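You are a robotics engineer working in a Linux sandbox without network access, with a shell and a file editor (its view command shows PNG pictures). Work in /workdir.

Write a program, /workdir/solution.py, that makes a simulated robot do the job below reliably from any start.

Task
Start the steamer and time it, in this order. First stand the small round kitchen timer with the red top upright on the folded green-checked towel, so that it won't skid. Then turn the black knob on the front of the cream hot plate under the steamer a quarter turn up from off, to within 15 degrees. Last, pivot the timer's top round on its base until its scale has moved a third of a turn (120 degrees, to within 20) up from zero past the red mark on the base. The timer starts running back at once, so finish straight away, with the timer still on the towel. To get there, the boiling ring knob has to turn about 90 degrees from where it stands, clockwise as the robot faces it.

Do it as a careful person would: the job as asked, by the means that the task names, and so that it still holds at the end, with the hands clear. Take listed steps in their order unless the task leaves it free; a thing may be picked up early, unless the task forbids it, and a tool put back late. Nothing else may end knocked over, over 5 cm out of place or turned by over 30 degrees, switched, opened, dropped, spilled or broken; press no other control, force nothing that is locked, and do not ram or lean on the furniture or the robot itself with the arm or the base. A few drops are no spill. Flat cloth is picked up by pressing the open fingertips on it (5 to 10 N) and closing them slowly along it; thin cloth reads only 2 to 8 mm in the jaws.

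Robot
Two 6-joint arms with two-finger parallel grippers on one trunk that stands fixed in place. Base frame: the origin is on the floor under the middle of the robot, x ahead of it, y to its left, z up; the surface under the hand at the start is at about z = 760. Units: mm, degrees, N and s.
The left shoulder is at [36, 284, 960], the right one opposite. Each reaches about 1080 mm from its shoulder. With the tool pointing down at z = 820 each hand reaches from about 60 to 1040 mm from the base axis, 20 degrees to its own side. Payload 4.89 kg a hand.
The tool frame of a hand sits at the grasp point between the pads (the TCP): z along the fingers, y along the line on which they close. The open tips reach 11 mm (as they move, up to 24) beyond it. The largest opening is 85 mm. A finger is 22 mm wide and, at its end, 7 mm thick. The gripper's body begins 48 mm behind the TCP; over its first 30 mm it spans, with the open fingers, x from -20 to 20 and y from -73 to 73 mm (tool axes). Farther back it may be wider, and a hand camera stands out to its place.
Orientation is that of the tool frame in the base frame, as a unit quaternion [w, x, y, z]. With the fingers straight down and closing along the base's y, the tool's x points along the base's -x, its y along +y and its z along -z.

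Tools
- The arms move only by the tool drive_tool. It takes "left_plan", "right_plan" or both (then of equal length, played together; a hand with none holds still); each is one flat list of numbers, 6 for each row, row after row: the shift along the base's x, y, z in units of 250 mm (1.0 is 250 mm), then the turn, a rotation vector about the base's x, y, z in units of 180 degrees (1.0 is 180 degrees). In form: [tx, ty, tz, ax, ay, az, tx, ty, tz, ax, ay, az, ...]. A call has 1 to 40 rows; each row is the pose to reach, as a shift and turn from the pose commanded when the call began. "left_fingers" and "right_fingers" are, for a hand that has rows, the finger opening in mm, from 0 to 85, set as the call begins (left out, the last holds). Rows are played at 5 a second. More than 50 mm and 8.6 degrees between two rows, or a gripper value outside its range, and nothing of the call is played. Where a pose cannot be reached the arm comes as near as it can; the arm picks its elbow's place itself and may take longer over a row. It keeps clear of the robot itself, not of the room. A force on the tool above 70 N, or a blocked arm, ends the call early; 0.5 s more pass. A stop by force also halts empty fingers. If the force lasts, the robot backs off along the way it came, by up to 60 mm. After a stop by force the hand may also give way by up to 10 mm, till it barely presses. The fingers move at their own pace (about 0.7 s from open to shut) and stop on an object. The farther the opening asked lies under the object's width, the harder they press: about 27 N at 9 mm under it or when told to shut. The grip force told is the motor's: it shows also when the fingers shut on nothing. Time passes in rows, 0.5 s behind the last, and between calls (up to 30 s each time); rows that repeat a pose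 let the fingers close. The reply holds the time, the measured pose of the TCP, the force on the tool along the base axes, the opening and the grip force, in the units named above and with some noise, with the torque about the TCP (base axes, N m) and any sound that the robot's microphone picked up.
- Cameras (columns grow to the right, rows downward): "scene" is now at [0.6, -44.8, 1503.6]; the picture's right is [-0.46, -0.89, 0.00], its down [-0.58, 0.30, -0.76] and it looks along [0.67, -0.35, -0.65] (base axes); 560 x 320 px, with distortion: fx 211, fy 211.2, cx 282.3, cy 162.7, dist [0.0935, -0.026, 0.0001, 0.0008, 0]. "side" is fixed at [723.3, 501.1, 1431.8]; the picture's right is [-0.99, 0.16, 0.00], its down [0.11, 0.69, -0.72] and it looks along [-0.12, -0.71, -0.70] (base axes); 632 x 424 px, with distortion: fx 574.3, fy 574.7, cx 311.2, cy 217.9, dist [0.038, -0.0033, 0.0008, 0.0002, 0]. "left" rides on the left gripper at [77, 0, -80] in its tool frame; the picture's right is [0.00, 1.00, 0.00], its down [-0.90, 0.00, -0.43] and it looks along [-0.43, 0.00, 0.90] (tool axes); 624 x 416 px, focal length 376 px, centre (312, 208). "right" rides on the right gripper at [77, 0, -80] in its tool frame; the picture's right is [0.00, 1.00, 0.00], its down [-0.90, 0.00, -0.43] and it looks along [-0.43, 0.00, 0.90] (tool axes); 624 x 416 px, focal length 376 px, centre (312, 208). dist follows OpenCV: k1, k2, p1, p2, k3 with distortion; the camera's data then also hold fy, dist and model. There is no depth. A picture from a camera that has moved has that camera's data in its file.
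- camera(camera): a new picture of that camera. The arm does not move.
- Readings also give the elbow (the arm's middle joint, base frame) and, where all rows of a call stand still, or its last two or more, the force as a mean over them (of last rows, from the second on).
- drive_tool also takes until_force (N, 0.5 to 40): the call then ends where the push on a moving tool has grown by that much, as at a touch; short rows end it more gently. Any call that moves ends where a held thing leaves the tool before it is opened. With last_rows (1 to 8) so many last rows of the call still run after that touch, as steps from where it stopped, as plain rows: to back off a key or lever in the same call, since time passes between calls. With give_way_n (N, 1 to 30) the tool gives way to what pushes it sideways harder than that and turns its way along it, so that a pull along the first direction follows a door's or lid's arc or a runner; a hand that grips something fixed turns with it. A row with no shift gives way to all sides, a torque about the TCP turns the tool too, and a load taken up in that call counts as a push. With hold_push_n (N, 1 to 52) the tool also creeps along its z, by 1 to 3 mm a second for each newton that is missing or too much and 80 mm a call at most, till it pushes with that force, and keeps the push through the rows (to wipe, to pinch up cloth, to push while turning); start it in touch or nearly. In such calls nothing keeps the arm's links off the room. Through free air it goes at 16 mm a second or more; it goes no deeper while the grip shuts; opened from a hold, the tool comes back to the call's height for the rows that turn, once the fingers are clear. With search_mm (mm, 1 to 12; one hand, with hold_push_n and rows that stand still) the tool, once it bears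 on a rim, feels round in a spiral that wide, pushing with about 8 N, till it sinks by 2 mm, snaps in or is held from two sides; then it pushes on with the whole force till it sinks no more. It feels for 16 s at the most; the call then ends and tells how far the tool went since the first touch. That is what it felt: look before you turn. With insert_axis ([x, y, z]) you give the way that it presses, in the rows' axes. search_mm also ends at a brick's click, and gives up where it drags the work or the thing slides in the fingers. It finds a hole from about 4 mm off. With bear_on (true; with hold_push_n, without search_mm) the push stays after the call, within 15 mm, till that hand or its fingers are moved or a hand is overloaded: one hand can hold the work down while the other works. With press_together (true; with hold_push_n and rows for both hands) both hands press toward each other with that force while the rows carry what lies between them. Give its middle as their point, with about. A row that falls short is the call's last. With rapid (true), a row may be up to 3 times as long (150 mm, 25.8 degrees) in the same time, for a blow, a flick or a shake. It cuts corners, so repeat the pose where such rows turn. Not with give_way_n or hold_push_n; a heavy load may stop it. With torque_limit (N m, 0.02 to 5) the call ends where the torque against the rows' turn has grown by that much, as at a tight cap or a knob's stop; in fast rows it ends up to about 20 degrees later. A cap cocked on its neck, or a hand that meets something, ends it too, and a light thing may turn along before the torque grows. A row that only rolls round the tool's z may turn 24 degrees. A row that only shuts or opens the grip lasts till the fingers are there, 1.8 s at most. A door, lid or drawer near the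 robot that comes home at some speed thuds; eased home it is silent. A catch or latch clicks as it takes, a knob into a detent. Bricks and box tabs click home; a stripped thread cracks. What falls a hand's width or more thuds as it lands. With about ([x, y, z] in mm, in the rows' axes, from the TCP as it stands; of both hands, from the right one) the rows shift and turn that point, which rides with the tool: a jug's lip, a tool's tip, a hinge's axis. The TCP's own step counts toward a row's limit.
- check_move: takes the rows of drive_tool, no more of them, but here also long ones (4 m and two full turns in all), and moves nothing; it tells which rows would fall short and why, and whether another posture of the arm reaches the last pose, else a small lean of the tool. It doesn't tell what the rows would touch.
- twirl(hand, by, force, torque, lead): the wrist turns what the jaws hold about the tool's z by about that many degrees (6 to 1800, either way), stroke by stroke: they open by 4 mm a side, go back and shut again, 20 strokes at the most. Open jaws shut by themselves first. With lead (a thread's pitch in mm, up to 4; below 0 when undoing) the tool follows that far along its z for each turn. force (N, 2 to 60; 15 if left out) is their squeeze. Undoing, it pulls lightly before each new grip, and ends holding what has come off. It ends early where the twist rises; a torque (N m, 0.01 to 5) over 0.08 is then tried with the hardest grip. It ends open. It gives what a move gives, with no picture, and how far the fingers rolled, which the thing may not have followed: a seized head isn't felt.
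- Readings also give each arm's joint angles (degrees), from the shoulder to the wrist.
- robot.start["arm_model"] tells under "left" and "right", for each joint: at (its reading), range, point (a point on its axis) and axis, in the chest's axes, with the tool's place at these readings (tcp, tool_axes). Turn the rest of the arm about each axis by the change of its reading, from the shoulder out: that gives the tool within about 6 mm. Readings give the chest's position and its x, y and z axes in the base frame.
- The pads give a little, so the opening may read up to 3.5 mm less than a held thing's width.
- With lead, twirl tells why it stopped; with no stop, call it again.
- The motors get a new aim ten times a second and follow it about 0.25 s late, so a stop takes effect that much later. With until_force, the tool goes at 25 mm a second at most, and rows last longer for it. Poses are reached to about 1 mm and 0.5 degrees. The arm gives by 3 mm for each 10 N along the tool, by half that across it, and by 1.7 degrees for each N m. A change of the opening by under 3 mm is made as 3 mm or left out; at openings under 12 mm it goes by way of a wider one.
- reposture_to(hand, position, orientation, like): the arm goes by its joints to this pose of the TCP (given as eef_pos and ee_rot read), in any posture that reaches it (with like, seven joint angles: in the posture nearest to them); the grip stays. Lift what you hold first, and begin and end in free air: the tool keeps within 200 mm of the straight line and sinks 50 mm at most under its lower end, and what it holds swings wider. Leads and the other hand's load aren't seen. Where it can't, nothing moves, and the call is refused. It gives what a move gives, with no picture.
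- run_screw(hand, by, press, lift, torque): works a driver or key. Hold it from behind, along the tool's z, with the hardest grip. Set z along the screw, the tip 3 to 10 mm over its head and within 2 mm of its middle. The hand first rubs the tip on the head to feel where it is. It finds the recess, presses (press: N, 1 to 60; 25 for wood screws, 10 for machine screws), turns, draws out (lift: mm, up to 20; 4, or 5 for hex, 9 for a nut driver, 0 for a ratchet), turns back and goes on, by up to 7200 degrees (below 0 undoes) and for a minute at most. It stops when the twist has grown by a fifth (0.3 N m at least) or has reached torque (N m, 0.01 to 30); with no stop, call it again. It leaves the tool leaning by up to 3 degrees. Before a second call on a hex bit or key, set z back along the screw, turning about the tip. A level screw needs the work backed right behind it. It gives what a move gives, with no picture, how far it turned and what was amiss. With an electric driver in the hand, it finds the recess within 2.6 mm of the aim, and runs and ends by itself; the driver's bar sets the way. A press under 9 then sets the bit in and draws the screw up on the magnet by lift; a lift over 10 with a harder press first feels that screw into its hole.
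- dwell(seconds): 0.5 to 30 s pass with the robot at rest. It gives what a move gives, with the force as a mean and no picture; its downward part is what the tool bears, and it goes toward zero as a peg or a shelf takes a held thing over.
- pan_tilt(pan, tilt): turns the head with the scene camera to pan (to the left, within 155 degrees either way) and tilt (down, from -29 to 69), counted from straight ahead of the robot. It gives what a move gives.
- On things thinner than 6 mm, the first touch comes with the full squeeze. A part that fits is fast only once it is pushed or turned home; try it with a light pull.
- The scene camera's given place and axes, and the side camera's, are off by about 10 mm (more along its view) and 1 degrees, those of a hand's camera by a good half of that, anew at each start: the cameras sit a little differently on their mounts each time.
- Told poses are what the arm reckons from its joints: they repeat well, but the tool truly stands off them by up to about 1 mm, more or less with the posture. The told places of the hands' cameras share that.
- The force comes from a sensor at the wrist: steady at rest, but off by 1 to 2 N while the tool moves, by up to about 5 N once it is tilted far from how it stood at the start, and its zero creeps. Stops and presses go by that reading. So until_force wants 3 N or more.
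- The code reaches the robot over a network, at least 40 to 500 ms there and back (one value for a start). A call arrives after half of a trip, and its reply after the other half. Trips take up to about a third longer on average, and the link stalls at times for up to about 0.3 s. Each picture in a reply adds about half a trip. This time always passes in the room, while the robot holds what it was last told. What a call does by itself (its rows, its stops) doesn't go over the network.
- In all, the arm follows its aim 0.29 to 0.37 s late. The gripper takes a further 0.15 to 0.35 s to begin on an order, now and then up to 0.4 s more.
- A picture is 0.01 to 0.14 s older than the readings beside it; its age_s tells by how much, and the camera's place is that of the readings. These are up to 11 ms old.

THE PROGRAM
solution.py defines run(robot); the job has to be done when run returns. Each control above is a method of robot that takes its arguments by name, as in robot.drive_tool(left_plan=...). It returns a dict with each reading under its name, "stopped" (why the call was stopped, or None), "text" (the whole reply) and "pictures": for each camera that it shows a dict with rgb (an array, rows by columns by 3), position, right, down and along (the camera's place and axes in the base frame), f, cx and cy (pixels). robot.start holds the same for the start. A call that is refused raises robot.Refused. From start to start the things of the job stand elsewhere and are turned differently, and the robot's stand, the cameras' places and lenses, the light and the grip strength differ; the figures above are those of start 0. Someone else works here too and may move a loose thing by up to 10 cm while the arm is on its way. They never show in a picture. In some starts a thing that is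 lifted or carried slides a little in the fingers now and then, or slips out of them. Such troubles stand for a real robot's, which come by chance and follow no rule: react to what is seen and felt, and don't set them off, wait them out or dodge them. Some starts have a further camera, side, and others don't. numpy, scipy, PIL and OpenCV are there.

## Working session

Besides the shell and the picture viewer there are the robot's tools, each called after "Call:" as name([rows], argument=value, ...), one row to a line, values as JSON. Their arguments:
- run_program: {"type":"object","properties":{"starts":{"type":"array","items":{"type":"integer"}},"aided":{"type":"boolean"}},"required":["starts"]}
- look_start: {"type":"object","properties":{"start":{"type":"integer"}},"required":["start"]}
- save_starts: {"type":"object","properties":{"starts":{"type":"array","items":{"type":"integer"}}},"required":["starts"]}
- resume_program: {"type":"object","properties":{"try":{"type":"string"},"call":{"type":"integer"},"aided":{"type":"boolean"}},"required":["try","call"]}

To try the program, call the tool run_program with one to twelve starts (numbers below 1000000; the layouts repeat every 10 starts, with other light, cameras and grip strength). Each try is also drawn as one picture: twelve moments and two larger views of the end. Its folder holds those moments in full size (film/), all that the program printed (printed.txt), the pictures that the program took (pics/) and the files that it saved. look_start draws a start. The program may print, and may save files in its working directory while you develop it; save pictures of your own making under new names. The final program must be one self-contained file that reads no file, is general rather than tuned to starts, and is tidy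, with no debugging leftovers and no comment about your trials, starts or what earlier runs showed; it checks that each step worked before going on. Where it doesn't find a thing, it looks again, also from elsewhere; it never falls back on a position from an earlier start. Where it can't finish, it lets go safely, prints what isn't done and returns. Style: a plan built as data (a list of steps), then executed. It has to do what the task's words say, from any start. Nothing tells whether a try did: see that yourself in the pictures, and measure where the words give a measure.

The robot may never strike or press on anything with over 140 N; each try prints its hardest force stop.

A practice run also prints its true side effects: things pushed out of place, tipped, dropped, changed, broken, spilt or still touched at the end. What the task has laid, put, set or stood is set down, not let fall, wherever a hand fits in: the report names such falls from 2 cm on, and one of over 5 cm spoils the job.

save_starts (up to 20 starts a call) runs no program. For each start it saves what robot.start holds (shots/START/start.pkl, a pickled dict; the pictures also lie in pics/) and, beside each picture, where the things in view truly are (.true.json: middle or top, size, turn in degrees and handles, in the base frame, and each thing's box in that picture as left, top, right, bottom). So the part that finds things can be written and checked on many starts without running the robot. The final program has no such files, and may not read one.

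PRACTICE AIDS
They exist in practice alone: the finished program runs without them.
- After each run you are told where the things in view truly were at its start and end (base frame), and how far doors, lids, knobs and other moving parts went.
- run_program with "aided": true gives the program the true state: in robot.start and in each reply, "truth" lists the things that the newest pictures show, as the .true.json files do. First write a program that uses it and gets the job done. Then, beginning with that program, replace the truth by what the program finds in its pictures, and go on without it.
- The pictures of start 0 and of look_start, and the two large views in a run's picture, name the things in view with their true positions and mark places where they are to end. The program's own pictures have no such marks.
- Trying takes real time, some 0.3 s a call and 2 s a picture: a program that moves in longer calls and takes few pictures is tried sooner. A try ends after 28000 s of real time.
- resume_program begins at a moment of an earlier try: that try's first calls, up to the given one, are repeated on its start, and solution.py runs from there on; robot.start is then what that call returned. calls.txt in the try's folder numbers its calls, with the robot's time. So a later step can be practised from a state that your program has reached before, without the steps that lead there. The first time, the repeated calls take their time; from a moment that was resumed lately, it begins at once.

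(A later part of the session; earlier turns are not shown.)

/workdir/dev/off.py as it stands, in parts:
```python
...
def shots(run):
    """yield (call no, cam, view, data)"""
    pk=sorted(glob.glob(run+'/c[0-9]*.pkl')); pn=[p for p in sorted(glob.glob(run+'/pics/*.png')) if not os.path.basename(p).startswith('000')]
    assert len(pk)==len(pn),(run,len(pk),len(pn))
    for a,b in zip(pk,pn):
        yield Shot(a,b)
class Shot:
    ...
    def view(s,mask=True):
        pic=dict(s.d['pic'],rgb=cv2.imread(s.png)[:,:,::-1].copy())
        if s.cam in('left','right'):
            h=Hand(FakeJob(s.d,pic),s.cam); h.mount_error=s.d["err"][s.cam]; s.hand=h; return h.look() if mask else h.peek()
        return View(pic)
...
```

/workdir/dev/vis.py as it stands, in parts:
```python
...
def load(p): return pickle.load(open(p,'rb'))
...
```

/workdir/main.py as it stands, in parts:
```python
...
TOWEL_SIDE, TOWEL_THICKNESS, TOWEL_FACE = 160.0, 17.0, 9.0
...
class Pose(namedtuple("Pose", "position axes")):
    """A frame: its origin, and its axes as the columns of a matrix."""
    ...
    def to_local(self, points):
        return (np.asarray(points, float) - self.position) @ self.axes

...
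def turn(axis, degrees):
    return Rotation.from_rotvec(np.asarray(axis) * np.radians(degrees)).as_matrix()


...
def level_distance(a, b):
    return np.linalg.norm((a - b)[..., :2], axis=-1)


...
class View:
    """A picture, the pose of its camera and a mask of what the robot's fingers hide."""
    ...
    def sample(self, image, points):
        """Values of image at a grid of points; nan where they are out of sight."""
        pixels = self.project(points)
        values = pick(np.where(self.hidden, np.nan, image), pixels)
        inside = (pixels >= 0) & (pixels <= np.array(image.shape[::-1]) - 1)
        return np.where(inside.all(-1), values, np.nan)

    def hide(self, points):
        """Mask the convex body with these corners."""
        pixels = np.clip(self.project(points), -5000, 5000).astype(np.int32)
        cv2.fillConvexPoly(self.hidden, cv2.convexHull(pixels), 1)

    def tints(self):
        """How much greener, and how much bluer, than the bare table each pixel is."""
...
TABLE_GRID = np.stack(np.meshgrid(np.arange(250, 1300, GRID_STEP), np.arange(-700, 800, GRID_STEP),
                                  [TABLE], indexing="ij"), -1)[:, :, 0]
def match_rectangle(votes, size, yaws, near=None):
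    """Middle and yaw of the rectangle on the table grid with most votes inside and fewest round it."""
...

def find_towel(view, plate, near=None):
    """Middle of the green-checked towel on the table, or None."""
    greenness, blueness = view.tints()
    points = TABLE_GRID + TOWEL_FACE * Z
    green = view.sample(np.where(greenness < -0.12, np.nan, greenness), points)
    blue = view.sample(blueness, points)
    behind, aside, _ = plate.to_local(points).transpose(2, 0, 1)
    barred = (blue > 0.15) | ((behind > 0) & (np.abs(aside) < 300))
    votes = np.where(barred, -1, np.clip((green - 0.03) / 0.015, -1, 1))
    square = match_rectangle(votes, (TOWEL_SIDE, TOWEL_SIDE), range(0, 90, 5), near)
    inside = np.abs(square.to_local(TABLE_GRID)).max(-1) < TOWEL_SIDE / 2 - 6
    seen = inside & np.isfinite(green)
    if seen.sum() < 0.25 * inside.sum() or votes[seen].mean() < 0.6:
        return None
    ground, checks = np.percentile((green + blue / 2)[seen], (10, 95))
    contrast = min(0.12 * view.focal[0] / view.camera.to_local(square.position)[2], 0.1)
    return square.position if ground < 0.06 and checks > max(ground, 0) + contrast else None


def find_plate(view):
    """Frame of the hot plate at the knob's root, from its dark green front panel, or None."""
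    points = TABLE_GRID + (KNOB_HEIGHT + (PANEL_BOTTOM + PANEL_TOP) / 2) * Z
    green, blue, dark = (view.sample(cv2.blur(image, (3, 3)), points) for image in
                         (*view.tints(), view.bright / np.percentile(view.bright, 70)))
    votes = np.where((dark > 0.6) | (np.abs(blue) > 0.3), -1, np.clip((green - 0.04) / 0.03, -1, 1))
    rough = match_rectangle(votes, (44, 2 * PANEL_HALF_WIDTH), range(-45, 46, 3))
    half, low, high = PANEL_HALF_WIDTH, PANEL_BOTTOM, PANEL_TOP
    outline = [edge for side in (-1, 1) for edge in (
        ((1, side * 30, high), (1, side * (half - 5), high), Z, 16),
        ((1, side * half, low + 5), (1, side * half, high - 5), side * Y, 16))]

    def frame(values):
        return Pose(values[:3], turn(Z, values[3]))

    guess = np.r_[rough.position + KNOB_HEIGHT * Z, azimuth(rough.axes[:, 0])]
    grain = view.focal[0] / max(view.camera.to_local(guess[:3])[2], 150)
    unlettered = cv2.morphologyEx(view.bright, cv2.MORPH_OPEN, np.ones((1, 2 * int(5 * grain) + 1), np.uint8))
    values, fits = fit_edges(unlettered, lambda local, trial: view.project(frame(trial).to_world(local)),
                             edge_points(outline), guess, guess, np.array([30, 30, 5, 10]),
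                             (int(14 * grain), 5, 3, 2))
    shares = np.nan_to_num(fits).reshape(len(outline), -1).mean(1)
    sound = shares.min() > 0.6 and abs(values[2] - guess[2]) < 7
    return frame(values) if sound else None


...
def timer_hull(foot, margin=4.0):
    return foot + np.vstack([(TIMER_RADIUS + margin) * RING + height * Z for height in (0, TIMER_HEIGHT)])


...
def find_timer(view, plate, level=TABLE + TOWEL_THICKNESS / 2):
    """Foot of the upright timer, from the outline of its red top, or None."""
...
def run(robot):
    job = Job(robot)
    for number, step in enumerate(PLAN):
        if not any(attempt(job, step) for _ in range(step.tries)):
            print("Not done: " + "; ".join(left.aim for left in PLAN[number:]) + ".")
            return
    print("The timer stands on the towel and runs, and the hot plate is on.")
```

Call:
run_program(starts=[3010,3011,3012,3013,3014,3015,3016,3017,3018,3019,3020,3024])

```text
start 3010: the program ran to its end; ended at 151 s after 89 calls; force stops 0; side effects: none; picture: runs/020_start3010/film.png
truly, at the start (base frame, mm): kitchen timer middle [665.0, 81.0, 777.0], turned 26.0 degrees; folded tea towel middle [607.0, -107.0, 768.0], turned -96.0 degrees; boiling ring knob middle [870.0, -160.0, 805.0], turned to 0.0 degrees (shut 0.0, open 165.0); dial middle [665.0, 81.0, 808.0], turned to 0.0 degrees (shut 0.0, open 355.0); teaspoon middle [785.0, 215.0, 767.0], turned 7.0 degrees; cheese bowl middle [785.0, 348.0, 794.0], turned -50.0 degrees; dish cloth middle [794.0, -429.0, 774.0], its own corners [[708.0, -464.0, 761.0], [808.0, -326.0, 762.0], [894.0, -397.0, 761.0], [718.0, -528.0, 762.0]], 33% lying open
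truly, at the end (base frame, mm): kitchen timer middle [607.0, -109.0, 794.0], turned 9.0 degrees; folded tea towel middle [607.0, -107.0, 768.0], turned -96.0 degrees; boiling ring knob middle [870.0, -160.0, 805.0], turned to 89.9 degrees (shut 0.0, open 165.0); dial middle [607.0, -109.0, 824.0], turned to 119.5 degrees (shut 0.0, open 355.0); dish cloth middle [794.0, -429.0, 774.0], its own corners [[708.0, -464.0, 761.0], [808.0, -326.0, 762.0], [894.0, -397.0, 761.0], [718.0, -528.0, 762.0]], 33% lying open; teaspoon middle [785.0, 215.0, 767.0], turned 7.0 degrees
truly, parts that move: boiling ring knob turns from 0 (shut) to 165 (open) degrees: 0 at the start, 0 to 89.9 on the way, 89.9 at the end; dial turns from 0 (shut) to 355 (open) degrees: 0 at the start, 0 to 126.9 on the way, 119.5 at the end
The timer stands on the towel and runs, and the hot plate is on.

start 3011: the program ran to its end; ended at 217 s after 147 calls; force stops 0; side effects: none; picture: runs/020_start3011/film.png
truly, at the start (base frame, mm): kitchen timer middle [793.0, 84.0, 777.0], turned 118.0 degrees; folded tea towel middle [619.0, -186.0, 768.0], turned -156.0 degrees; boiling ring knob middle [920.0, -160.0, 805.0], turned to 0.0 degrees (shut 0.0, open 165.0); dial middle [793.0, 84.0, 808.0], turned to 0.0 degrees (shut 0.0, open 355.0); cheese bowl middle [835.0, 348.0, 794.0], turned -50.0 degrees; teaspoon middle [835.0, 215.0, 767.0], turned 7.0 degrees; dish cloth middle [844.0, -429.0, 774.0], its own corners [[758.0, -464.0, 761.0], [858.0, -326.0, 762.0], [944.0, -397.0, 761.0], [768.0, -528.0, 762.0]], 33% lying open
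truly, at the end (base frame, mm): kitchen timer middle [615.0, -188.0, 794.0], turned 93.0 degrees; folded tea towel middle [619.0, -186.0, 768.0], turned -156.0 degrees; boiling ring knob middle [920.0, -160.0, 805.0], turned to 89.7 degrees (shut 0.0, open 165.0); dial middle [615.0, -188.0, 824.0], turned to 121.6 degrees (shut 0.0, open 355.0); dish cloth middle [844.0, -429.0, 774.0], its own corners [[758.0, -464.0, 761.0], [858.0, -326.0, 762.0], [944.0, -397.0, 761.0], [768.0, -528.0, 762.0]], 33% lying open
truly, parts that move: boiling ring knob turns from 0 (shut) to 165 (open) degrees: 0 at the start, 0 to 89.7 on the way, 89.7 at the end; dial turns from 0 (shut) to 355 (open) degrees: 0 at the start, 0 to 127.7 on the way, 121.6 at the end
Trying to wind the timer a third of a turn: the check failed.
Trying to wind the timer a third of a turn: the check failed.
Trying to wind the timer a third of a turn: the check failed.
Trying to wind the timer a third of a turn: the check failed.
Not done: wind the timer a third of a turn.

start 3012: the program ran to its end; ended at 158 s after 81 calls; force stops 0; side effects: none; picture: runs/020_start3012/film.png
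truly, at the start (base frame, mm): kitchen timer middle [606.0, 111.0, 777.0], turned -83.0 degrees; folded tea towel middle [563.0, -151.0, 768.0], turned 124.0 degrees; boiling ring knob middle [870.0, -160.0, 805.0], turned to 0.0 degrees (shut 0.0, open 165.0); dial middle [606.0, 111.0, 808.0], turned to 0.0 degrees (shut 0.0, open 355.0); cheese bowl middle [785.0, 348.0, 794.0], turned -50.0 degrees; teaspoon middle [785.0, 215.0, 767.0], turned 7.0 degrees; dish cloth middle [794.0, -429.0, 774.0], its own corners [[708.0, -464.0, 761.0], [808.0, -326.0, 762.0], [894.0, -397.0, 761.0], [718.0, -528.0, 762.0]], 33% lying open; lower steamer tray middle [1060.0, -160.0, 1090.0], turned -90.0 degrees; steamer lid middle [1060.0, -160.0, 1224.0], turned -90.0 degrees; fully topped muffin tin middle [952.0, 448.0, 776.0], turned 127.0 degrees; steamer pot middle [1060.0, -160.0, 961.0], turned -90.0 degrees
truly, at the end (base frame, mm): kitchen timer middle [564.0, -152.0, 794.0], turned -104.0 degrees; folded tea towel middle [563.0, -151.0, 768.0], turned 124.0 degrees; boiling ring knob middle [870.0, -160.0, 805.0], turned to 90.3 degrees (shut 0.0, open 165.0); dial middle [564.0, -152.0, 824.0], turned to 123.3 degrees (shut 0.0, open 355.0); dish cloth middle [794.0, -429.0, 774.0], its own corners [[708.0, -464.0, 761.0], [808.0, -326.0, 762.0], [894.0, -397.0, 761.0], [718.0, -528.0, 762.0]], 33% lying open
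truly, parts that move: boiling ring knob turns from 0 (shut) to 165 (open) degrees: 0 at the start, 0 to 90.3 on the way, 90.3 at the end; dial turns from 0 (shut) to 355 (open) degrees: 0 at the start, 0 to 127 on the way, 123.3 at the end
The timer stands on the towel and runs, and the hot plate is on.

start 3013: the program ran to its end; ended at 134 s after 77 calls; force stops 0; side effects: none; picture: runs/020_start3013/film.png
truly, at the start (base frame, mm): kitchen timer middle [709.0, 191.0, 777.0], turned -81.0 degrees; folded tea towel middle [617.0, 33.0, 768.0], turned 121.0 degrees; boiling ring knob middle [920.0, -160.0, 805.0], turned to 0.0 degrees (shut 0.0, open 165.0); dial middle [709.0, 191.0, 808.0], turned to 0.0 degrees (shut 0.0, open 355.0); cheese bowl middle [835.0, 348.0, 794.0], turned -50.0 degrees; teaspoon middle [835.0, 215.0, 767.0], turned 7.0 degrees
truly, at the end (base frame, mm): kitchen timer middle [614.0, 35.0, 794.0], turned -101.0 degrees; folded tea towel middle [617.0, 33.0, 768.0], turned 121.0 degrees; boiling ring knob middle [920.0, -160.0, 805.0], turned to 90.1 degrees (shut 0.0, open 165.0); dial middle [614.0, 35.0, 824.0], turned to 118.7 degrees (shut 0.0, open 355.0); teaspoon middle [835.0, 215.0, 767.0], turned 7.0 degrees; dish cloth middle [844.0, -429.0, 774.0], its own corners [[758.0, -464.0, 761.0], [858.0, -326.0, 762.0], [944.0, -397.0, 761.0], [768.0, -528.0, 762.0]], 33% lying open; cheese bowl middle [835.0, 348.0, 794.0], turned -50.0 degrees
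truly, parts that move: boiling ring knob turns from 0 (shut) to 165 (open) degrees: 0 at the start, 0 to 90.1 on the way, 90.1 at the end; dial turns from 0 (shut) to 355 (open) degrees: 0 at the start, 0 to 122.1 on the way, 118.7 at the end
The timer stands on the towel and runs, and the hot plate is on.

start 3014: the program ran to its end; ended at 140 s after 83 calls; force stops 0; side effects: none; picture: runs/020_start3014/film.png
truly, at the start (base frame, mm): kitchen timer middle [614.0, 247.0, 777.0], turned -103.0 degrees; folded tea towel middle [598.0, -47.0, 768.0], turned -1.0 degrees; boiling ring knob middle [920.0, -160.0, 805.0], turned to 0.0 degrees (shut 0.0, open 165.0); dial middle [614.0, 247.0, 808.0], turned to 0.0 degrees (shut 0.0, open 355.0); cheese bowl middle [835.0, 348.0, 794.0], turned -50.0 degrees; teaspoon middle [835.0, 215.0, 767.0], turned 7.0 degrees; fully topped muffin tin middle [1002.0, 448.0, 776.0], turned 127.0 degrees; part-topped muffin tin middle [890.0, 598.0, 776.0], turned 127.0 degrees; dish cloth middle [844.0, -429.0, 774.0], its own corners [[758.0, -464.0, 761.0], [858.0, -326.0, 762.0], [944.0, -397.0, 761.0], [768.0, -528.0, 762.0]], 33% lying open
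truly, at the end (base frame, mm): kitchen timer middle [602.0, -48.0, 794.0], turned -131.0 degrees; folded tea towel middle [598.0, -47.0, 768.0], turned -1.0 degrees; boiling ring knob middle [920.0, -160.0, 805.0], turned to 90.2 degrees (shut 0.0, open 165.0); dial middle [602.0, -48.0, 824.0], turned to 121.9 degrees (shut 0.0, open 355.0); dish cloth middle [844.0, -429.0, 774.0], its own corners [[758.0, -464.0, 761.0], [858.0, -326.0, 762.0], [944.0, -397.0, 761.0], [768.0, -528.0, 762.0]], 33% lying open; teaspoon middle [835.0, 215.0, 767.0], turned 7.0 degrees
truly, parts that move: boiling ring knob turns from 0 (shut) to 165 (open) degrees: 0 at the start, 0 to 90.2 on the way, 90.2 at the end; dial turns from 0 (shut) to 355 (open) degrees: 0 at the start, 0 to 125.4 on the way, 121.9 at the end
The timer stands on the towel and runs, and the hot plate is on.

start 3015: the program ran to its end; ended at 150 s after 89 calls; force stops 0; side effects: none; picture: runs/020_start3015/film.png
truly, at the start (base frame, mm): kitchen timer middle [979.0, 148.0, 777.0], turned 180.0 degrees; folded tea towel middle [668.0, 60.0, 768.0], turned 69.0 degrees; boiling ring knob middle [970.0, -160.0, 805.0], turned to 0.0 degrees (shut 0.0, open 165.0); dial middle [979.0, 148.0, 808.0], turned to 0.0 degrees (shut 0.0, open 355.0); dish cloth middle [894.0, -430.0, 774.0], its own corners [[808.0, -464.0, 761.0], [908.0, -326.0, 762.0], [994.0, -397.0, 761.0], [818.0, -528.0, 762.0]], 33% lying open
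truly, at the end (base frame, mm): kitchen timer middle [667.0, 60.0, 794.0], turned 169.0 degrees; folded tea towel middle [668.0, 60.0, 768.0], turned 69.0 degrees; boiling ring knob middle [970.0, -160.0, 805.0], turned to 89.4 degrees (shut 0.0, open 165.0); dial middle [667.0, 60.0, 824.0], turned to 123.6 degrees (shut 0.0, open 355.0); teaspoon middle [885.0, 215.0, 767.0], turned 7.0 degrees; cheese bowl middle [885.0, 348.0, 794.0], turned -50.0 degrees; dish cloth middle [894.0, -430.0, 774.0], its own corners [[808.0, -464.0, 761.0], [908.0, -326.0, 762.0], [994.0, -397.0, 761.0], [818.0, -528.0, 762.0]], 33% lying open
truly, parts that move: boiling ring knob turns from 0 (shut) to 165 (open) degrees: 0 at the start, 0 to 89.4 on the way, 89.4 at the end; dial turns from 0 (shut) to 355 (open) degrees: 0 at the start, 0 to 126.8 on the way, 123.6 at the end
The timer stands on the towel and runs, and the hot plate is on.

start 3016: the program ran to its end; ended at 175 s after 95 calls; force stops 0; side effects: none; picture: runs/020_start3016/film.png
truly, at the start (base frame, mm): kitchen timer middle [701.0, 159.0, 777.0], turned 45.0 degrees; folded tea towel middle [651.0, -56.0, 768.0], turned 13.0 degrees; boiling ring knob middle [970.0, -160.0, 805.0], turned to 0.0 degrees (shut 0.0, open 165.0); dial middle [701.0, 159.0, 808.0], turned to 0.0 degrees (shut 0.0, open 355.0); cheese bowl middle [885.0, 348.0, 794.0], turned -50.0 degrees; teaspoon middle [885.0, 215.0, 767.0], turned 7.0 degrees
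truly, at the end (base frame, mm): kitchen timer middle [652.0, -56.0, 794.0], turned 31.0 degrees; folded tea towel middle [651.0, -56.0, 768.0], turned 13.0 degrees; boiling ring knob middle [970.0, -160.0, 805.0], turned to 89.3 degrees (shut 0.0, open 165.0); dial middle [652.0, -56.0, 824.0], turned to 117.1 degrees (shut 0.0, open 355.0); dish cloth middle [894.0, -430.0, 774.0], its own corners [[808.0, -464.0, 761.0], [908.0, -326.0, 762.0], [994.0, -397.0, 761.0], [818.0, -528.0, 762.0]], 33% lying open; teaspoon middle [885.0, 215.0, 767.0], turned 7.0 degrees
truly, parts that move: boiling ring knob turns from 0 (shut) to 165 (open) degrees: 0 at the start, 0 to 89.3 on the way, 89.3 at the end; dial turns from 0 (shut) to 355 (open) degrees: 0 at the start, 0 to 125.7 on the way, 117.1 at the end
The timer stands on the towel and runs, and the hot plate is on.

start 3017: the program ran to its end; ended at 131 s after 87 calls; force stops 0; side effects: none; picture: runs/020_start3017/film.png
truly, at the start (base frame, mm): kitchen timer middle [799.0, 120.0, 777.0], turned 68.0 degrees; folded tea towel middle [676.0, -74.0, 768.0], turned 54.0 degrees; boiling ring knob middle [870.0, -160.0, 805.0], turned to 0.0 degrees (shut 0.0, open 165.0); dial middle [799.0, 120.0, 808.0], turned to 0.0 degrees (shut 0.0, open 355.0); dish cloth middle [794.0, -429.0, 774.0], its own corners [[708.0, -464.0, 761.0], [808.0, -326.0, 762.0], [894.0, -397.0, 761.0], [718.0, -528.0, 762.0]], 33% lying open; teaspoon middle [785.0, 215.0, 767.0], turned 7.0 degrees; cheese bowl middle [785.0, 348.0, 794.0], turned -50.0 degrees; lower steamer tray middle [1060.0, -160.0, 1090.0], turned -90.0 degrees; steamer pot middle [1060.0, -160.0, 961.0], turned -90.0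 degrees
truly, at the end (base frame, mm): kitchen timer middle [680.0, -77.0, 794.0], turned 52.0 degrees; folded tea towel middle [676.0, -74.0, 768.0], turned 54.0 degrees; boiling ring knob middle [870.0, -160.0, 805.0], turned to 92.2 degrees (shut 0.0, open 165.0); dial middle [680.0, -77.0, 824.0], turned to 123.8 degrees (shut 0.0, open 355.0); dish cloth middle [794.0, -429.0, 774.0], its own corners [[708.0, -464.0, 761.0], [808.0, -326.0, 762.0], [894.0, -397.0, 761.0], [718.0, -528.0, 762.0]], 33% lying open; teaspoon middle [785.0, 215.0, 767.0], turned 7.0 degrees; steamer pot middle [1060.0, -160.0, 961.0], turned -90.0 degrees; lower steamer tray middle [1060.0, -160.0, 1090.0], turned -90.0 degrees; boiling ring middle [1060.0, -160.0, 809.0], turned -90.0 degrees
truly, parts that move: boiling ring knob turns from 0 (shut) to 165 (open) degrees: 0 at the start, 0 to 92.2 on the way, 92.2 at the end; dial turns from 0 (shut) to 355 (open) degrees: 0 at the start, 0 to 126.3 on the way, 123.8 at the end
The timer stands on the towel and runs, and the hot plate is on.

start 3018: the program ran to its end; ended at 133 s after 77 calls; force stops 0; side effects: none; picture: runs/020_start3018/film.png
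truly, at the start (base frame, mm): kitchen timer middle [817.0, -65.0, 777.0], turned -68.0 degrees; folded tea towel middle [645.0, -126.0, 768.0], turned 120.0 degrees; boiling ring knob middle [920.0, -160.0, 805.0], turned to 0.0 degrees (shut 0.0, open 165.0); dial middle [817.0, -65.0, 808.0], turned to 0.0 degrees (shut 0.0, open 355.0); cheese bowl middle [835.0, 348.0, 794.0], turned -50.0 degrees; teaspoon middle [835.0, 215.0, 767.0], turned 7.0 degrees; fully topped muffin tin middle [1002.0, 448.0, 776.0], turned 127.0 degrees
truly, at the end (base frame, mm): kitchen timer middle [647.0, -129.0, 794.0], turned -77.0 degrees; folded tea towel middle [645.0, -126.0, 768.0], turned 120.0 degrees; boiling ring knob middle [920.0, -160.0, 805.0], turned to 89.9 degrees (shut 0.0, open 165.0); dial middle [647.0, -129.0, 824.0], turned to 123.9 degrees (shut 0.0, open 355.0); dish cloth middle [844.0, -429.0, 774.0], its own corners [[758.0, -463.0, 761.0], [858.0, -326.0, 762.0], [944.0, -396.0, 761.0], [769.0, -528.0, 762.0]], 33% lying open
truly, parts that move: boiling ring knob turns from 0 (shut) to 165 (open) degrees: 0 at the start, 0 to 89.9 on the way, 89.9 at the end; dial turns from 0 (shut) to 355 (open) degrees: 0 at the start, 0 to 126.8 on the way, 123.9 at the end
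The timer stands on the towel and runs, and the hot plate is on.

start 3019: the program ran to its end; ended at 198 s after 129 calls; force stops 0; side effects: none; picture: runs/020_start3019/film.png
truly, at the start (base frame, mm): kitchen timer middle [625.0, 199.0, 777.0], turned 129.0 degrees; folded tea towel middle [579.0, -50.0, 768.0], turned 103.0 degrees; boiling ring knob middle [870.0, -160.0, 805.0], turned to 0.0 degrees (shut 0.0, open 165.0); dial middle [625.0, 199.0, 808.0], turned to 0.0 degrees (shut 0.0, open 355.0); cheese bowl middle [785.0, 348.0, 794.0], turned -50.0 degrees; teaspoon middle [785.0, 215.0, 767.0], turned 7.0 degrees; dish cloth middle [794.0, -429.0, 774.0], its own corners [[708.0, -464.0, 761.0], [808.0, -326.0, 762.0], [894.0, -397.0, 761.0], [718.0, -528.0, 762.0]], 33% lying open; part-topped muffin tin middle [840.0, 598.0, 776.0], turned 127.0 degrees; fully topped muffin tin middle [952.0, 448.0, 776.0], turned 127.0 degrees
truly, at the end (base frame, mm): kitchen timer middle [579.0, -51.0, 794.0], turned 104.0 degrees; folded tea towel middle [579.0, -50.0, 768.0], turned 103.0 degrees; boiling ring knob middle [870.0, -160.0, 805.0], turned to 89.4 degrees (shut 0.0, open 165.0); dial middle [579.0, -51.0, 824.0], turned to 124.2 degrees (shut 0.0, open 355.0); dish cloth middle [794.0, -429.0, 774.0], its own corners [[708.0, -464.0, 761.0], [808.0, -326.0, 762.0], [894.0, -397.0, 761.0], [718.0, -528.0, 762.0]], 33% lying open; teaspoon middle [785.0, 215.0, 767.0], turned 7.0 degrees
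truly, parts that move: boiling ring knob turns from 0 (shut) to 165 (open) degrees: 0 at the start, 0 to 89.4 on the way, 89.4 at the end; dial turns from 0 (shut) to 355 (open) degrees: 0 at the start, 0 to 127.1 on the way, 124.2 at the end
Trying to stand the timer upright on the towel: the timer slipped out of the fingers.
Trying to stand the timer upright on the towel: the timer slipped out of the fingers.
The timer stands on the towel and runs, and the hot plate is on.

start 3020: the program ran to its end; ended at 155 s after 89 calls; force stops 0; side effects: none; picture: runs/020_start3020/film.png
truly, at the start (base frame, mm): kitchen timer middle [665.0, 81.0, 777.0], turned 26.0 degrees; folded tea towel middle [607.0, -107.0, 768.0], turned -96.0 degrees; boiling ring knob middle [870.0, -160.0, 805.0], turned to 0.0 degrees (shut 0.0, open 165.0); dial middle [665.0, 81.0, 808.0], turned to 0.0 degrees (shut 0.0, open 355.0); teaspoon middle [785.0, 215.0, 767.0], turned 7.0 degrees; cheese bowl middle [785.0, 348.0, 794.0], turned -50.0 degrees; dish cloth middle [794.0, -429.0, 774.0], its own corners [[708.0, -464.0, 761.0], [808.0, -326.0, 762.0], [894.0, -397.0, 761.0], [718.0, -528.0, 762.0]], 33% lying open; lower steamer tray middle [1060.0, -160.0, 1090.0], turned -90.0 degrees; steamer pot middle [1060.0, -160.0, 961.0], turned -90.0 degrees
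truly, at the end (base frame, mm): kitchen timer middle [608.0, -107.0, 794.0], turned 8.0 degrees; folded tea towel middle [607.0, -107.0, 770.0], turned -96.0 degrees; boiling ring knob middle [870.0, -160.0, 805.0], turned to 90.4 degrees (shut 0.0, open 165.0); dial middle [608.0, -107.0, 824.0], turned to 117.4 degrees (shut 0.0, open 355.0); dish cloth middle [794.0, -429.0, 774.0], its own corners [[708.0, -464.0, 761.0], [808.0, -326.0, 762.0], [894.0, -397.0, 761.0], [718.0, -528.0, 762.0]], 33% lying open; teaspoon middle [785.0, 215.0, 767.0], turned 7.0 degrees
truly, parts that move: boiling ring knob turns from 0 (shut) to 165 (open) degrees: 0 at the start, 0 to 90.4 on the way, 90.4 at the end; dial turns from 0 (shut) to 355 (open) degrees: 0 at the start, 0 to 124.8 on the way, 117.4 at the end
The timer stands on the towel and runs, and the hot plate is on.

start 3024: the program ran to its end; ended at 145 s after 83 calls; force stops 0; side effects: none; picture: runs/020_start3024/film.png
truly, at the start (base frame, mm): kitchen timer middle [614.0, 247.0, 777.0], turned -103.0 degrees; folded tea towel middle [598.0, -47.0, 768.0], turned -1.0 degrees; boiling ring knob middle [920.0, -160.0, 805.0], turned to 0.0 degrees (shut 0.0, open 165.0); dial middle [614.0, 247.0, 808.0], turned to 0.0 degrees (shut 0.0, open 355.0); cheese bowl middle [835.0, 348.0, 794.0], turned -50.0 degrees; teaspoon middle [835.0, 215.0, 767.0], turned 7.0 degrees; dish cloth middle [844.0, -429.0, 774.0], its own corners [[758.0, -464.0, 761.0], [858.0, -326.0, 762.0], [944.0, -397.0, 761.0], [768.0, -528.0, 762.0]], 33% lying open
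truly, at the end (base frame, mm): kitchen timer middle [595.0, -49.0, 794.0], turned -129.0 degrees; folded tea towel middle [598.0, -47.0, 768.0], turned -1.0 degrees; boiling ring knob middle [920.0, -160.0, 805.0], turned to 89.6 degrees (shut 0.0, open 165.0); dial middle [595.0, -49.0, 824.0], turned to 123.2 degrees (shut 0.0, open 355.0); dish cloth middle [844.0, -429.0, 774.0], its own corners [[758.0, -464.0, 761.0], [858.0, -326.0, 762.0], [944.0, -397.0, 761.0], [768.0, -528.0, 762.0]], 33% lying open; teaspoon middle [835.0, 215.0, 767.0], turned 7.0 degrees
truly, parts that move: boiling ring knob turns from 0 (shut) to 165 (open) degrees: 0 at the start, 0 to 89.6 on the way, 89.6 at the end; dial turns from 0 (shut) to 355 (open) degrees: 0 at the start, 0 to 126.6 on the way, 123.2 at the end
The timer stands on the towel and runs, and the hot plate is on.
```

```bash
cd /workdir && cp main.py dev/main_v2_12of12.py; ls runs/020_start3011/pics/*.png | tail -22 | xargs -n1 basename | tr '\n' ' '; python - <<'E'
import cv2,numpy as np,glob
a=sorted(glob.glob('runs/020_start3011/pics/*left.png'))
ims=[cv2.imread(p) for p in a[-6:]]
cv2.imwrite('m.png',np.vstack([np.hstack(ims[:3]),np.hstack(ims[3:])]))
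E
cat runs/020_start3011/pics/$(ls runs/020_start3011/pics | grep left.json | tail -1) | head -c 600
```

```text
096_left.png 098_left.png 106_left.png 109_left.png 113_left.png 116_left.png 118_left.png 121_left.png 127_left.png 131_left.png 134_left.png 138_left.png 140_left.png 143_left.png 149_left.png 153_left.png 156_left.png 159_left.png 162_left.png 164_left.png 170_left.png 174_left.png {"position": [692.2, -191.8, 1041.7], "right": [-0.0423, -0.9991, -0.0029], "down": [-0.9015, 0.0369, 0.4311], "along": [-0.4307, 0.0208, -0.9023], "f": 375.9, "cx": 312.0, "cy": 208.0, "age_s": 0.114}
```

View /workdir/m.png

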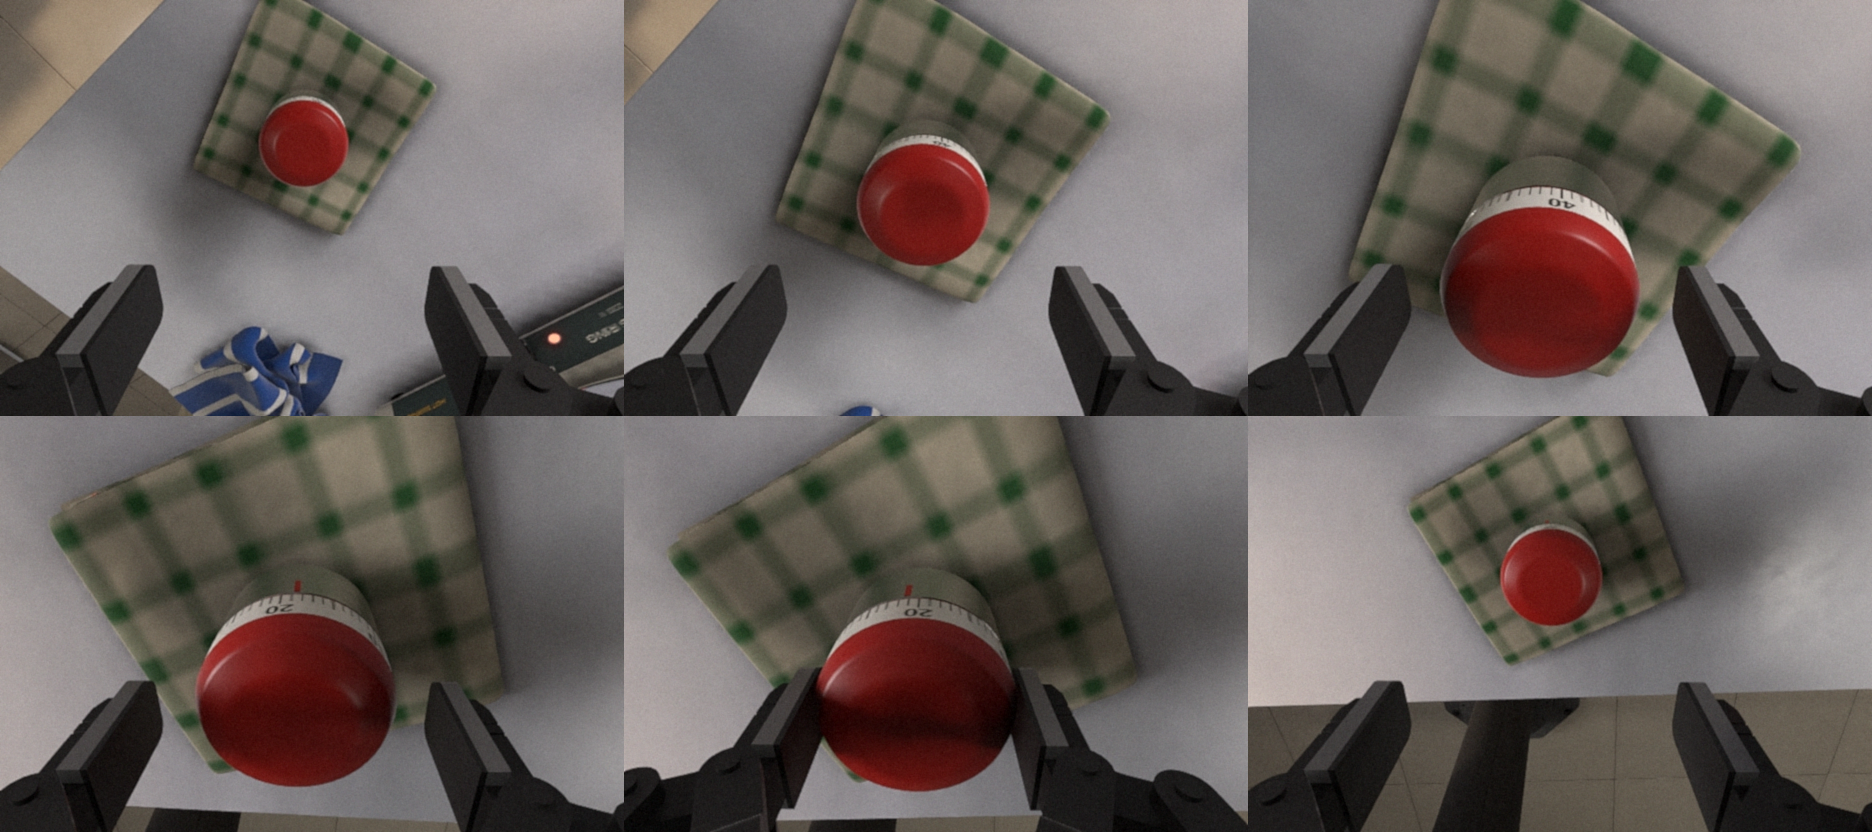

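```bash
cd /workdir && cat > t.py <<'E'
import sys; sys.path.insert(0,'/workdir/dev')
from off import *
p='runs/020_start3011/pics/174_left'
pic=dict(json.load(open(p+'.json')),rgb=cv2.imread(p+'.png')[:,:,::-1].copy())
v=View(pic); plate=Pose(np.array([929.,-160,805]),np.eye(3))
foot=find_timer(v,plate,777); print(foot)
v.hide(timer_hull(foot))
print(find_towel(v,plate,np.array([619,-186,760.])))
g,b=v.tints()
points = TABLE_GRID + TOWEL_FACE * Z
green=v.sample(np.where(g<-0.12,np.nan,g),points); blue=v.sample(b,points)
sq=Pose(np.array([619,-186,760.]),turn(Z,-156)); inside=np.abs(sq.to_local(TABLE_GRID)).max(-1)<74; seen=inside&np.isfinite(green)
np.set_printoptions(precision=3)
print(seen.sum()/inside.sum(),np.percentile(green[seen],(5,10,50,95)),np.percentile(blue[seen],(5,50,95)),np.percentile((green+blue/2)[seen],(10,95)))
out=~inside&np.isfinite(green); print(np.percentile(green[out],(5,25,50,75,95)),np.percentile(blue[out],(5,25,50,75,95)))
cv2.imwrite('m.png',np.hstack([np.clip(128+g*600,0,255),np.clip(128+b*300,0,255)]).astype(np.uint8))
E
python t.py
```

```text
[ 618.8 -182.2  774.5]
None
0.6398243045387995 [0.039 0.048 0.08  0.302] [-0.213 -0.166 -0.023] [-0.039  0.261]
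[-0.012  0.001  0.012  0.04   0.056] [-0.178 -0.156 -0.04   0.005  0.034]
```

View /workdir/m.png

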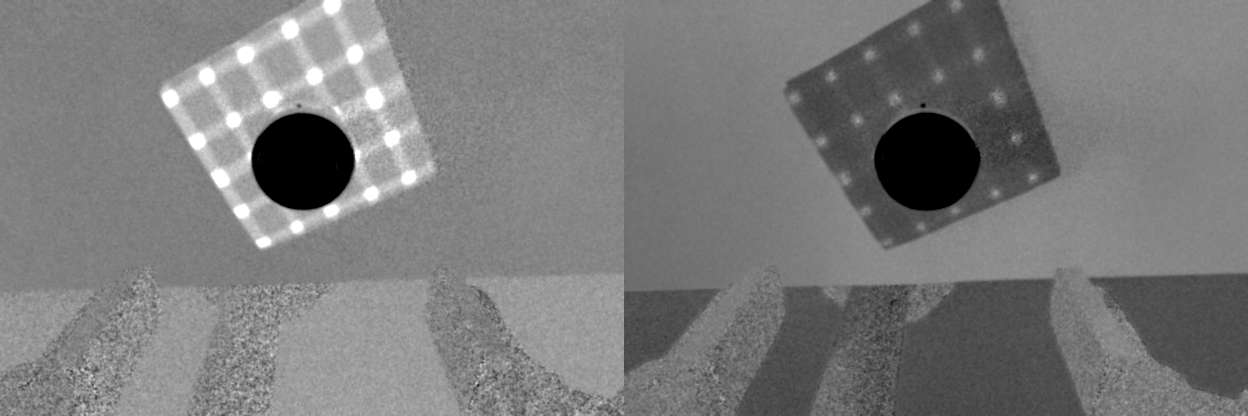

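```bash
cd /workdir && python - <<'E'
s=open('main.py').read()
a=s.index('def find_towel(view'); b=s.index('def find_plate(view)')
new='''def find_towel(view, plate, near=None):
    """Middle of the green-checked towel on the table, or None."""
    greenness, blueness = view.tints()
    points = TABLE_GRID + TOWEL_FACE * Z
    green = view.sample(np.where(greenness < -0.12, np.nan, greenness), points)
    blue = view.sample(blueness, points)
    behind, aside, _ = plate.to_local(points).transpose(2, 0, 1)
    barred = (blue > 0.15) | ((behind > 0) & (np.abs(aside) < 300))
    votes = np.where(barred, -1, np.clip((green - 0.03) / 0.015, -1, 1))
    dye = np.nan_to_num(green + blue / 2)
    contrast = 0.1 / np.maximum(view.camera.to_local(points)[..., 2] / (1.2 * view.focal[0]), 1)
    checked = cv2.dilate(cv2.blur(dye, (2, 2)) - contrast, np.ones((15, 15), np.uint8)) > 0
    square = match_rectangle(np.where(checked, votes, np.minimum(votes, 0)),
                             (TOWEL_SIDE, TOWEL_SIDE), range(0, 90, 5), near)
    inside = np.abs(square.to_local(TABLE_GRID)).max(-1) < TOWEL_SIDE / 2 - 6
    seen = inside & np.isfinite(green)
    if seen.sum() < 0.25 * inside.sum() or votes[seen].mean() < 0.6:
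        return None
    ground, checks = np.percentile(dye[seen], (10, 95))
    return square.position if ground < 0.06 and checks > max(ground, 0) + contrast[seen].mean() else None


'''
open('main.py','w').write(s[:a]+new+s[b:])
E
python t.py | head -2; cat > dev/reg_towel.py <<'E'
import sys; sys.path.insert(0,'/workdir/dev')
from off import *
import main_v2_12of12 as O
from multiprocessing import Pool
def one(run):
    out=[]; L=open(run+'/trace.txt').read().split('\n')
    ns={int(l[1:].split()[0]) for l in L if 'find_towel' in l}
    for s in shots(run):
        if s.plate is None or 'folded tea towel' not in s.truth: continue
        if s.n not in ns and s.n%5: continue
        v=s.view(); t=np.array(s.truth['folded tea towel']['centre'])
        if s.cam!='scene' and s.foot() is not None: v.hide(timer_hull(s.foot()))
        near=None if s.cam=='scene' else t
        r=[f(v,s.plate,near) for f in (O.find_towel,M.find_towel)]
        out.append((run[5:],s.n,s.cam,s.n in ns,*[-1 if x is None else round(float(level_distance(x,t)),1) for x in r]))
    return out
if __name__=='__main__':
    cv2.setNumThreads(1)
    R=sum(Pool(2).map(one,sorted(glob.glob('runs/01[3479]_*'))),[]); pickle.dump(R,open('dev/reg.pkl','wb'))
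    for used in (True,False):
      for sc in (True,False):
        A=np.array([r[4:] for r in R if r[3]==used and (r[2]=='scene')==sc])
        if len(A): print('used',used,'scene',sc,len(A),'none',(A<0).sum(0),'>12',(A>12).sum(0),'>60',(A>60).sum(0),'mean',[a[(a>=0)&(a<60)].mean().round(2) for a in A.T])
    for r in R:
        if (r[4]<0)!=(r[5]<0) or abs(r[4]-r[5])>6: print(r)
E
time OMP_NUM_THREADS=1 python dev/reg_towel.py
```

```text
[ 618.8 -182.2  774.5]
[ 626. -180.  760.]
used True scene True 38 none [2 1] >12 [27 28] >60 [0 0] mean [np.float64(19.81), np.float64(19.95)]
used True scene False 169 none [2 2] >12 [0 0] >60 [0 0] mean [np.float64(2.67), np.float64(2.67)]
used False scene True 8 none [2 0] >12 [4 6] >60 [0 0] mean [np.float64(18.58), np.float64(18.76)]
used False scene False 150 none [68 66] >12 [4 4] >60 [0 0] mean [np.float64(4.56), np.float64(4.55)]
('017_start152', 25, 'left', False, -1, 3.2)
('017_start152', 40, 'left', False, -1, 1.0)
('017_start154', 22, 'scene', True, -1, 25.0)
('017_start154', 90, 'scene', False, -1, 13.6)
('017_start154', 135, 'scene', False, -1, 25.0)
real	1m36.891s
user	2m56.623s
sys	0m4.639s
```

```bash
cd /workdir && grep -n "checked = " main.py && cp main.py solution.py && python -c "import solution" && awk 'length>110' solution.py | wc -l && cmp main.py solution.py && ls runs | tail -2
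```

```text
316:    checked = cv2.dilate(cv2.blur(dye, (2, 2)) - contrast, np.ones((15, 15), np.uint8)) > 0
0
020_start3020
020_start3024
```

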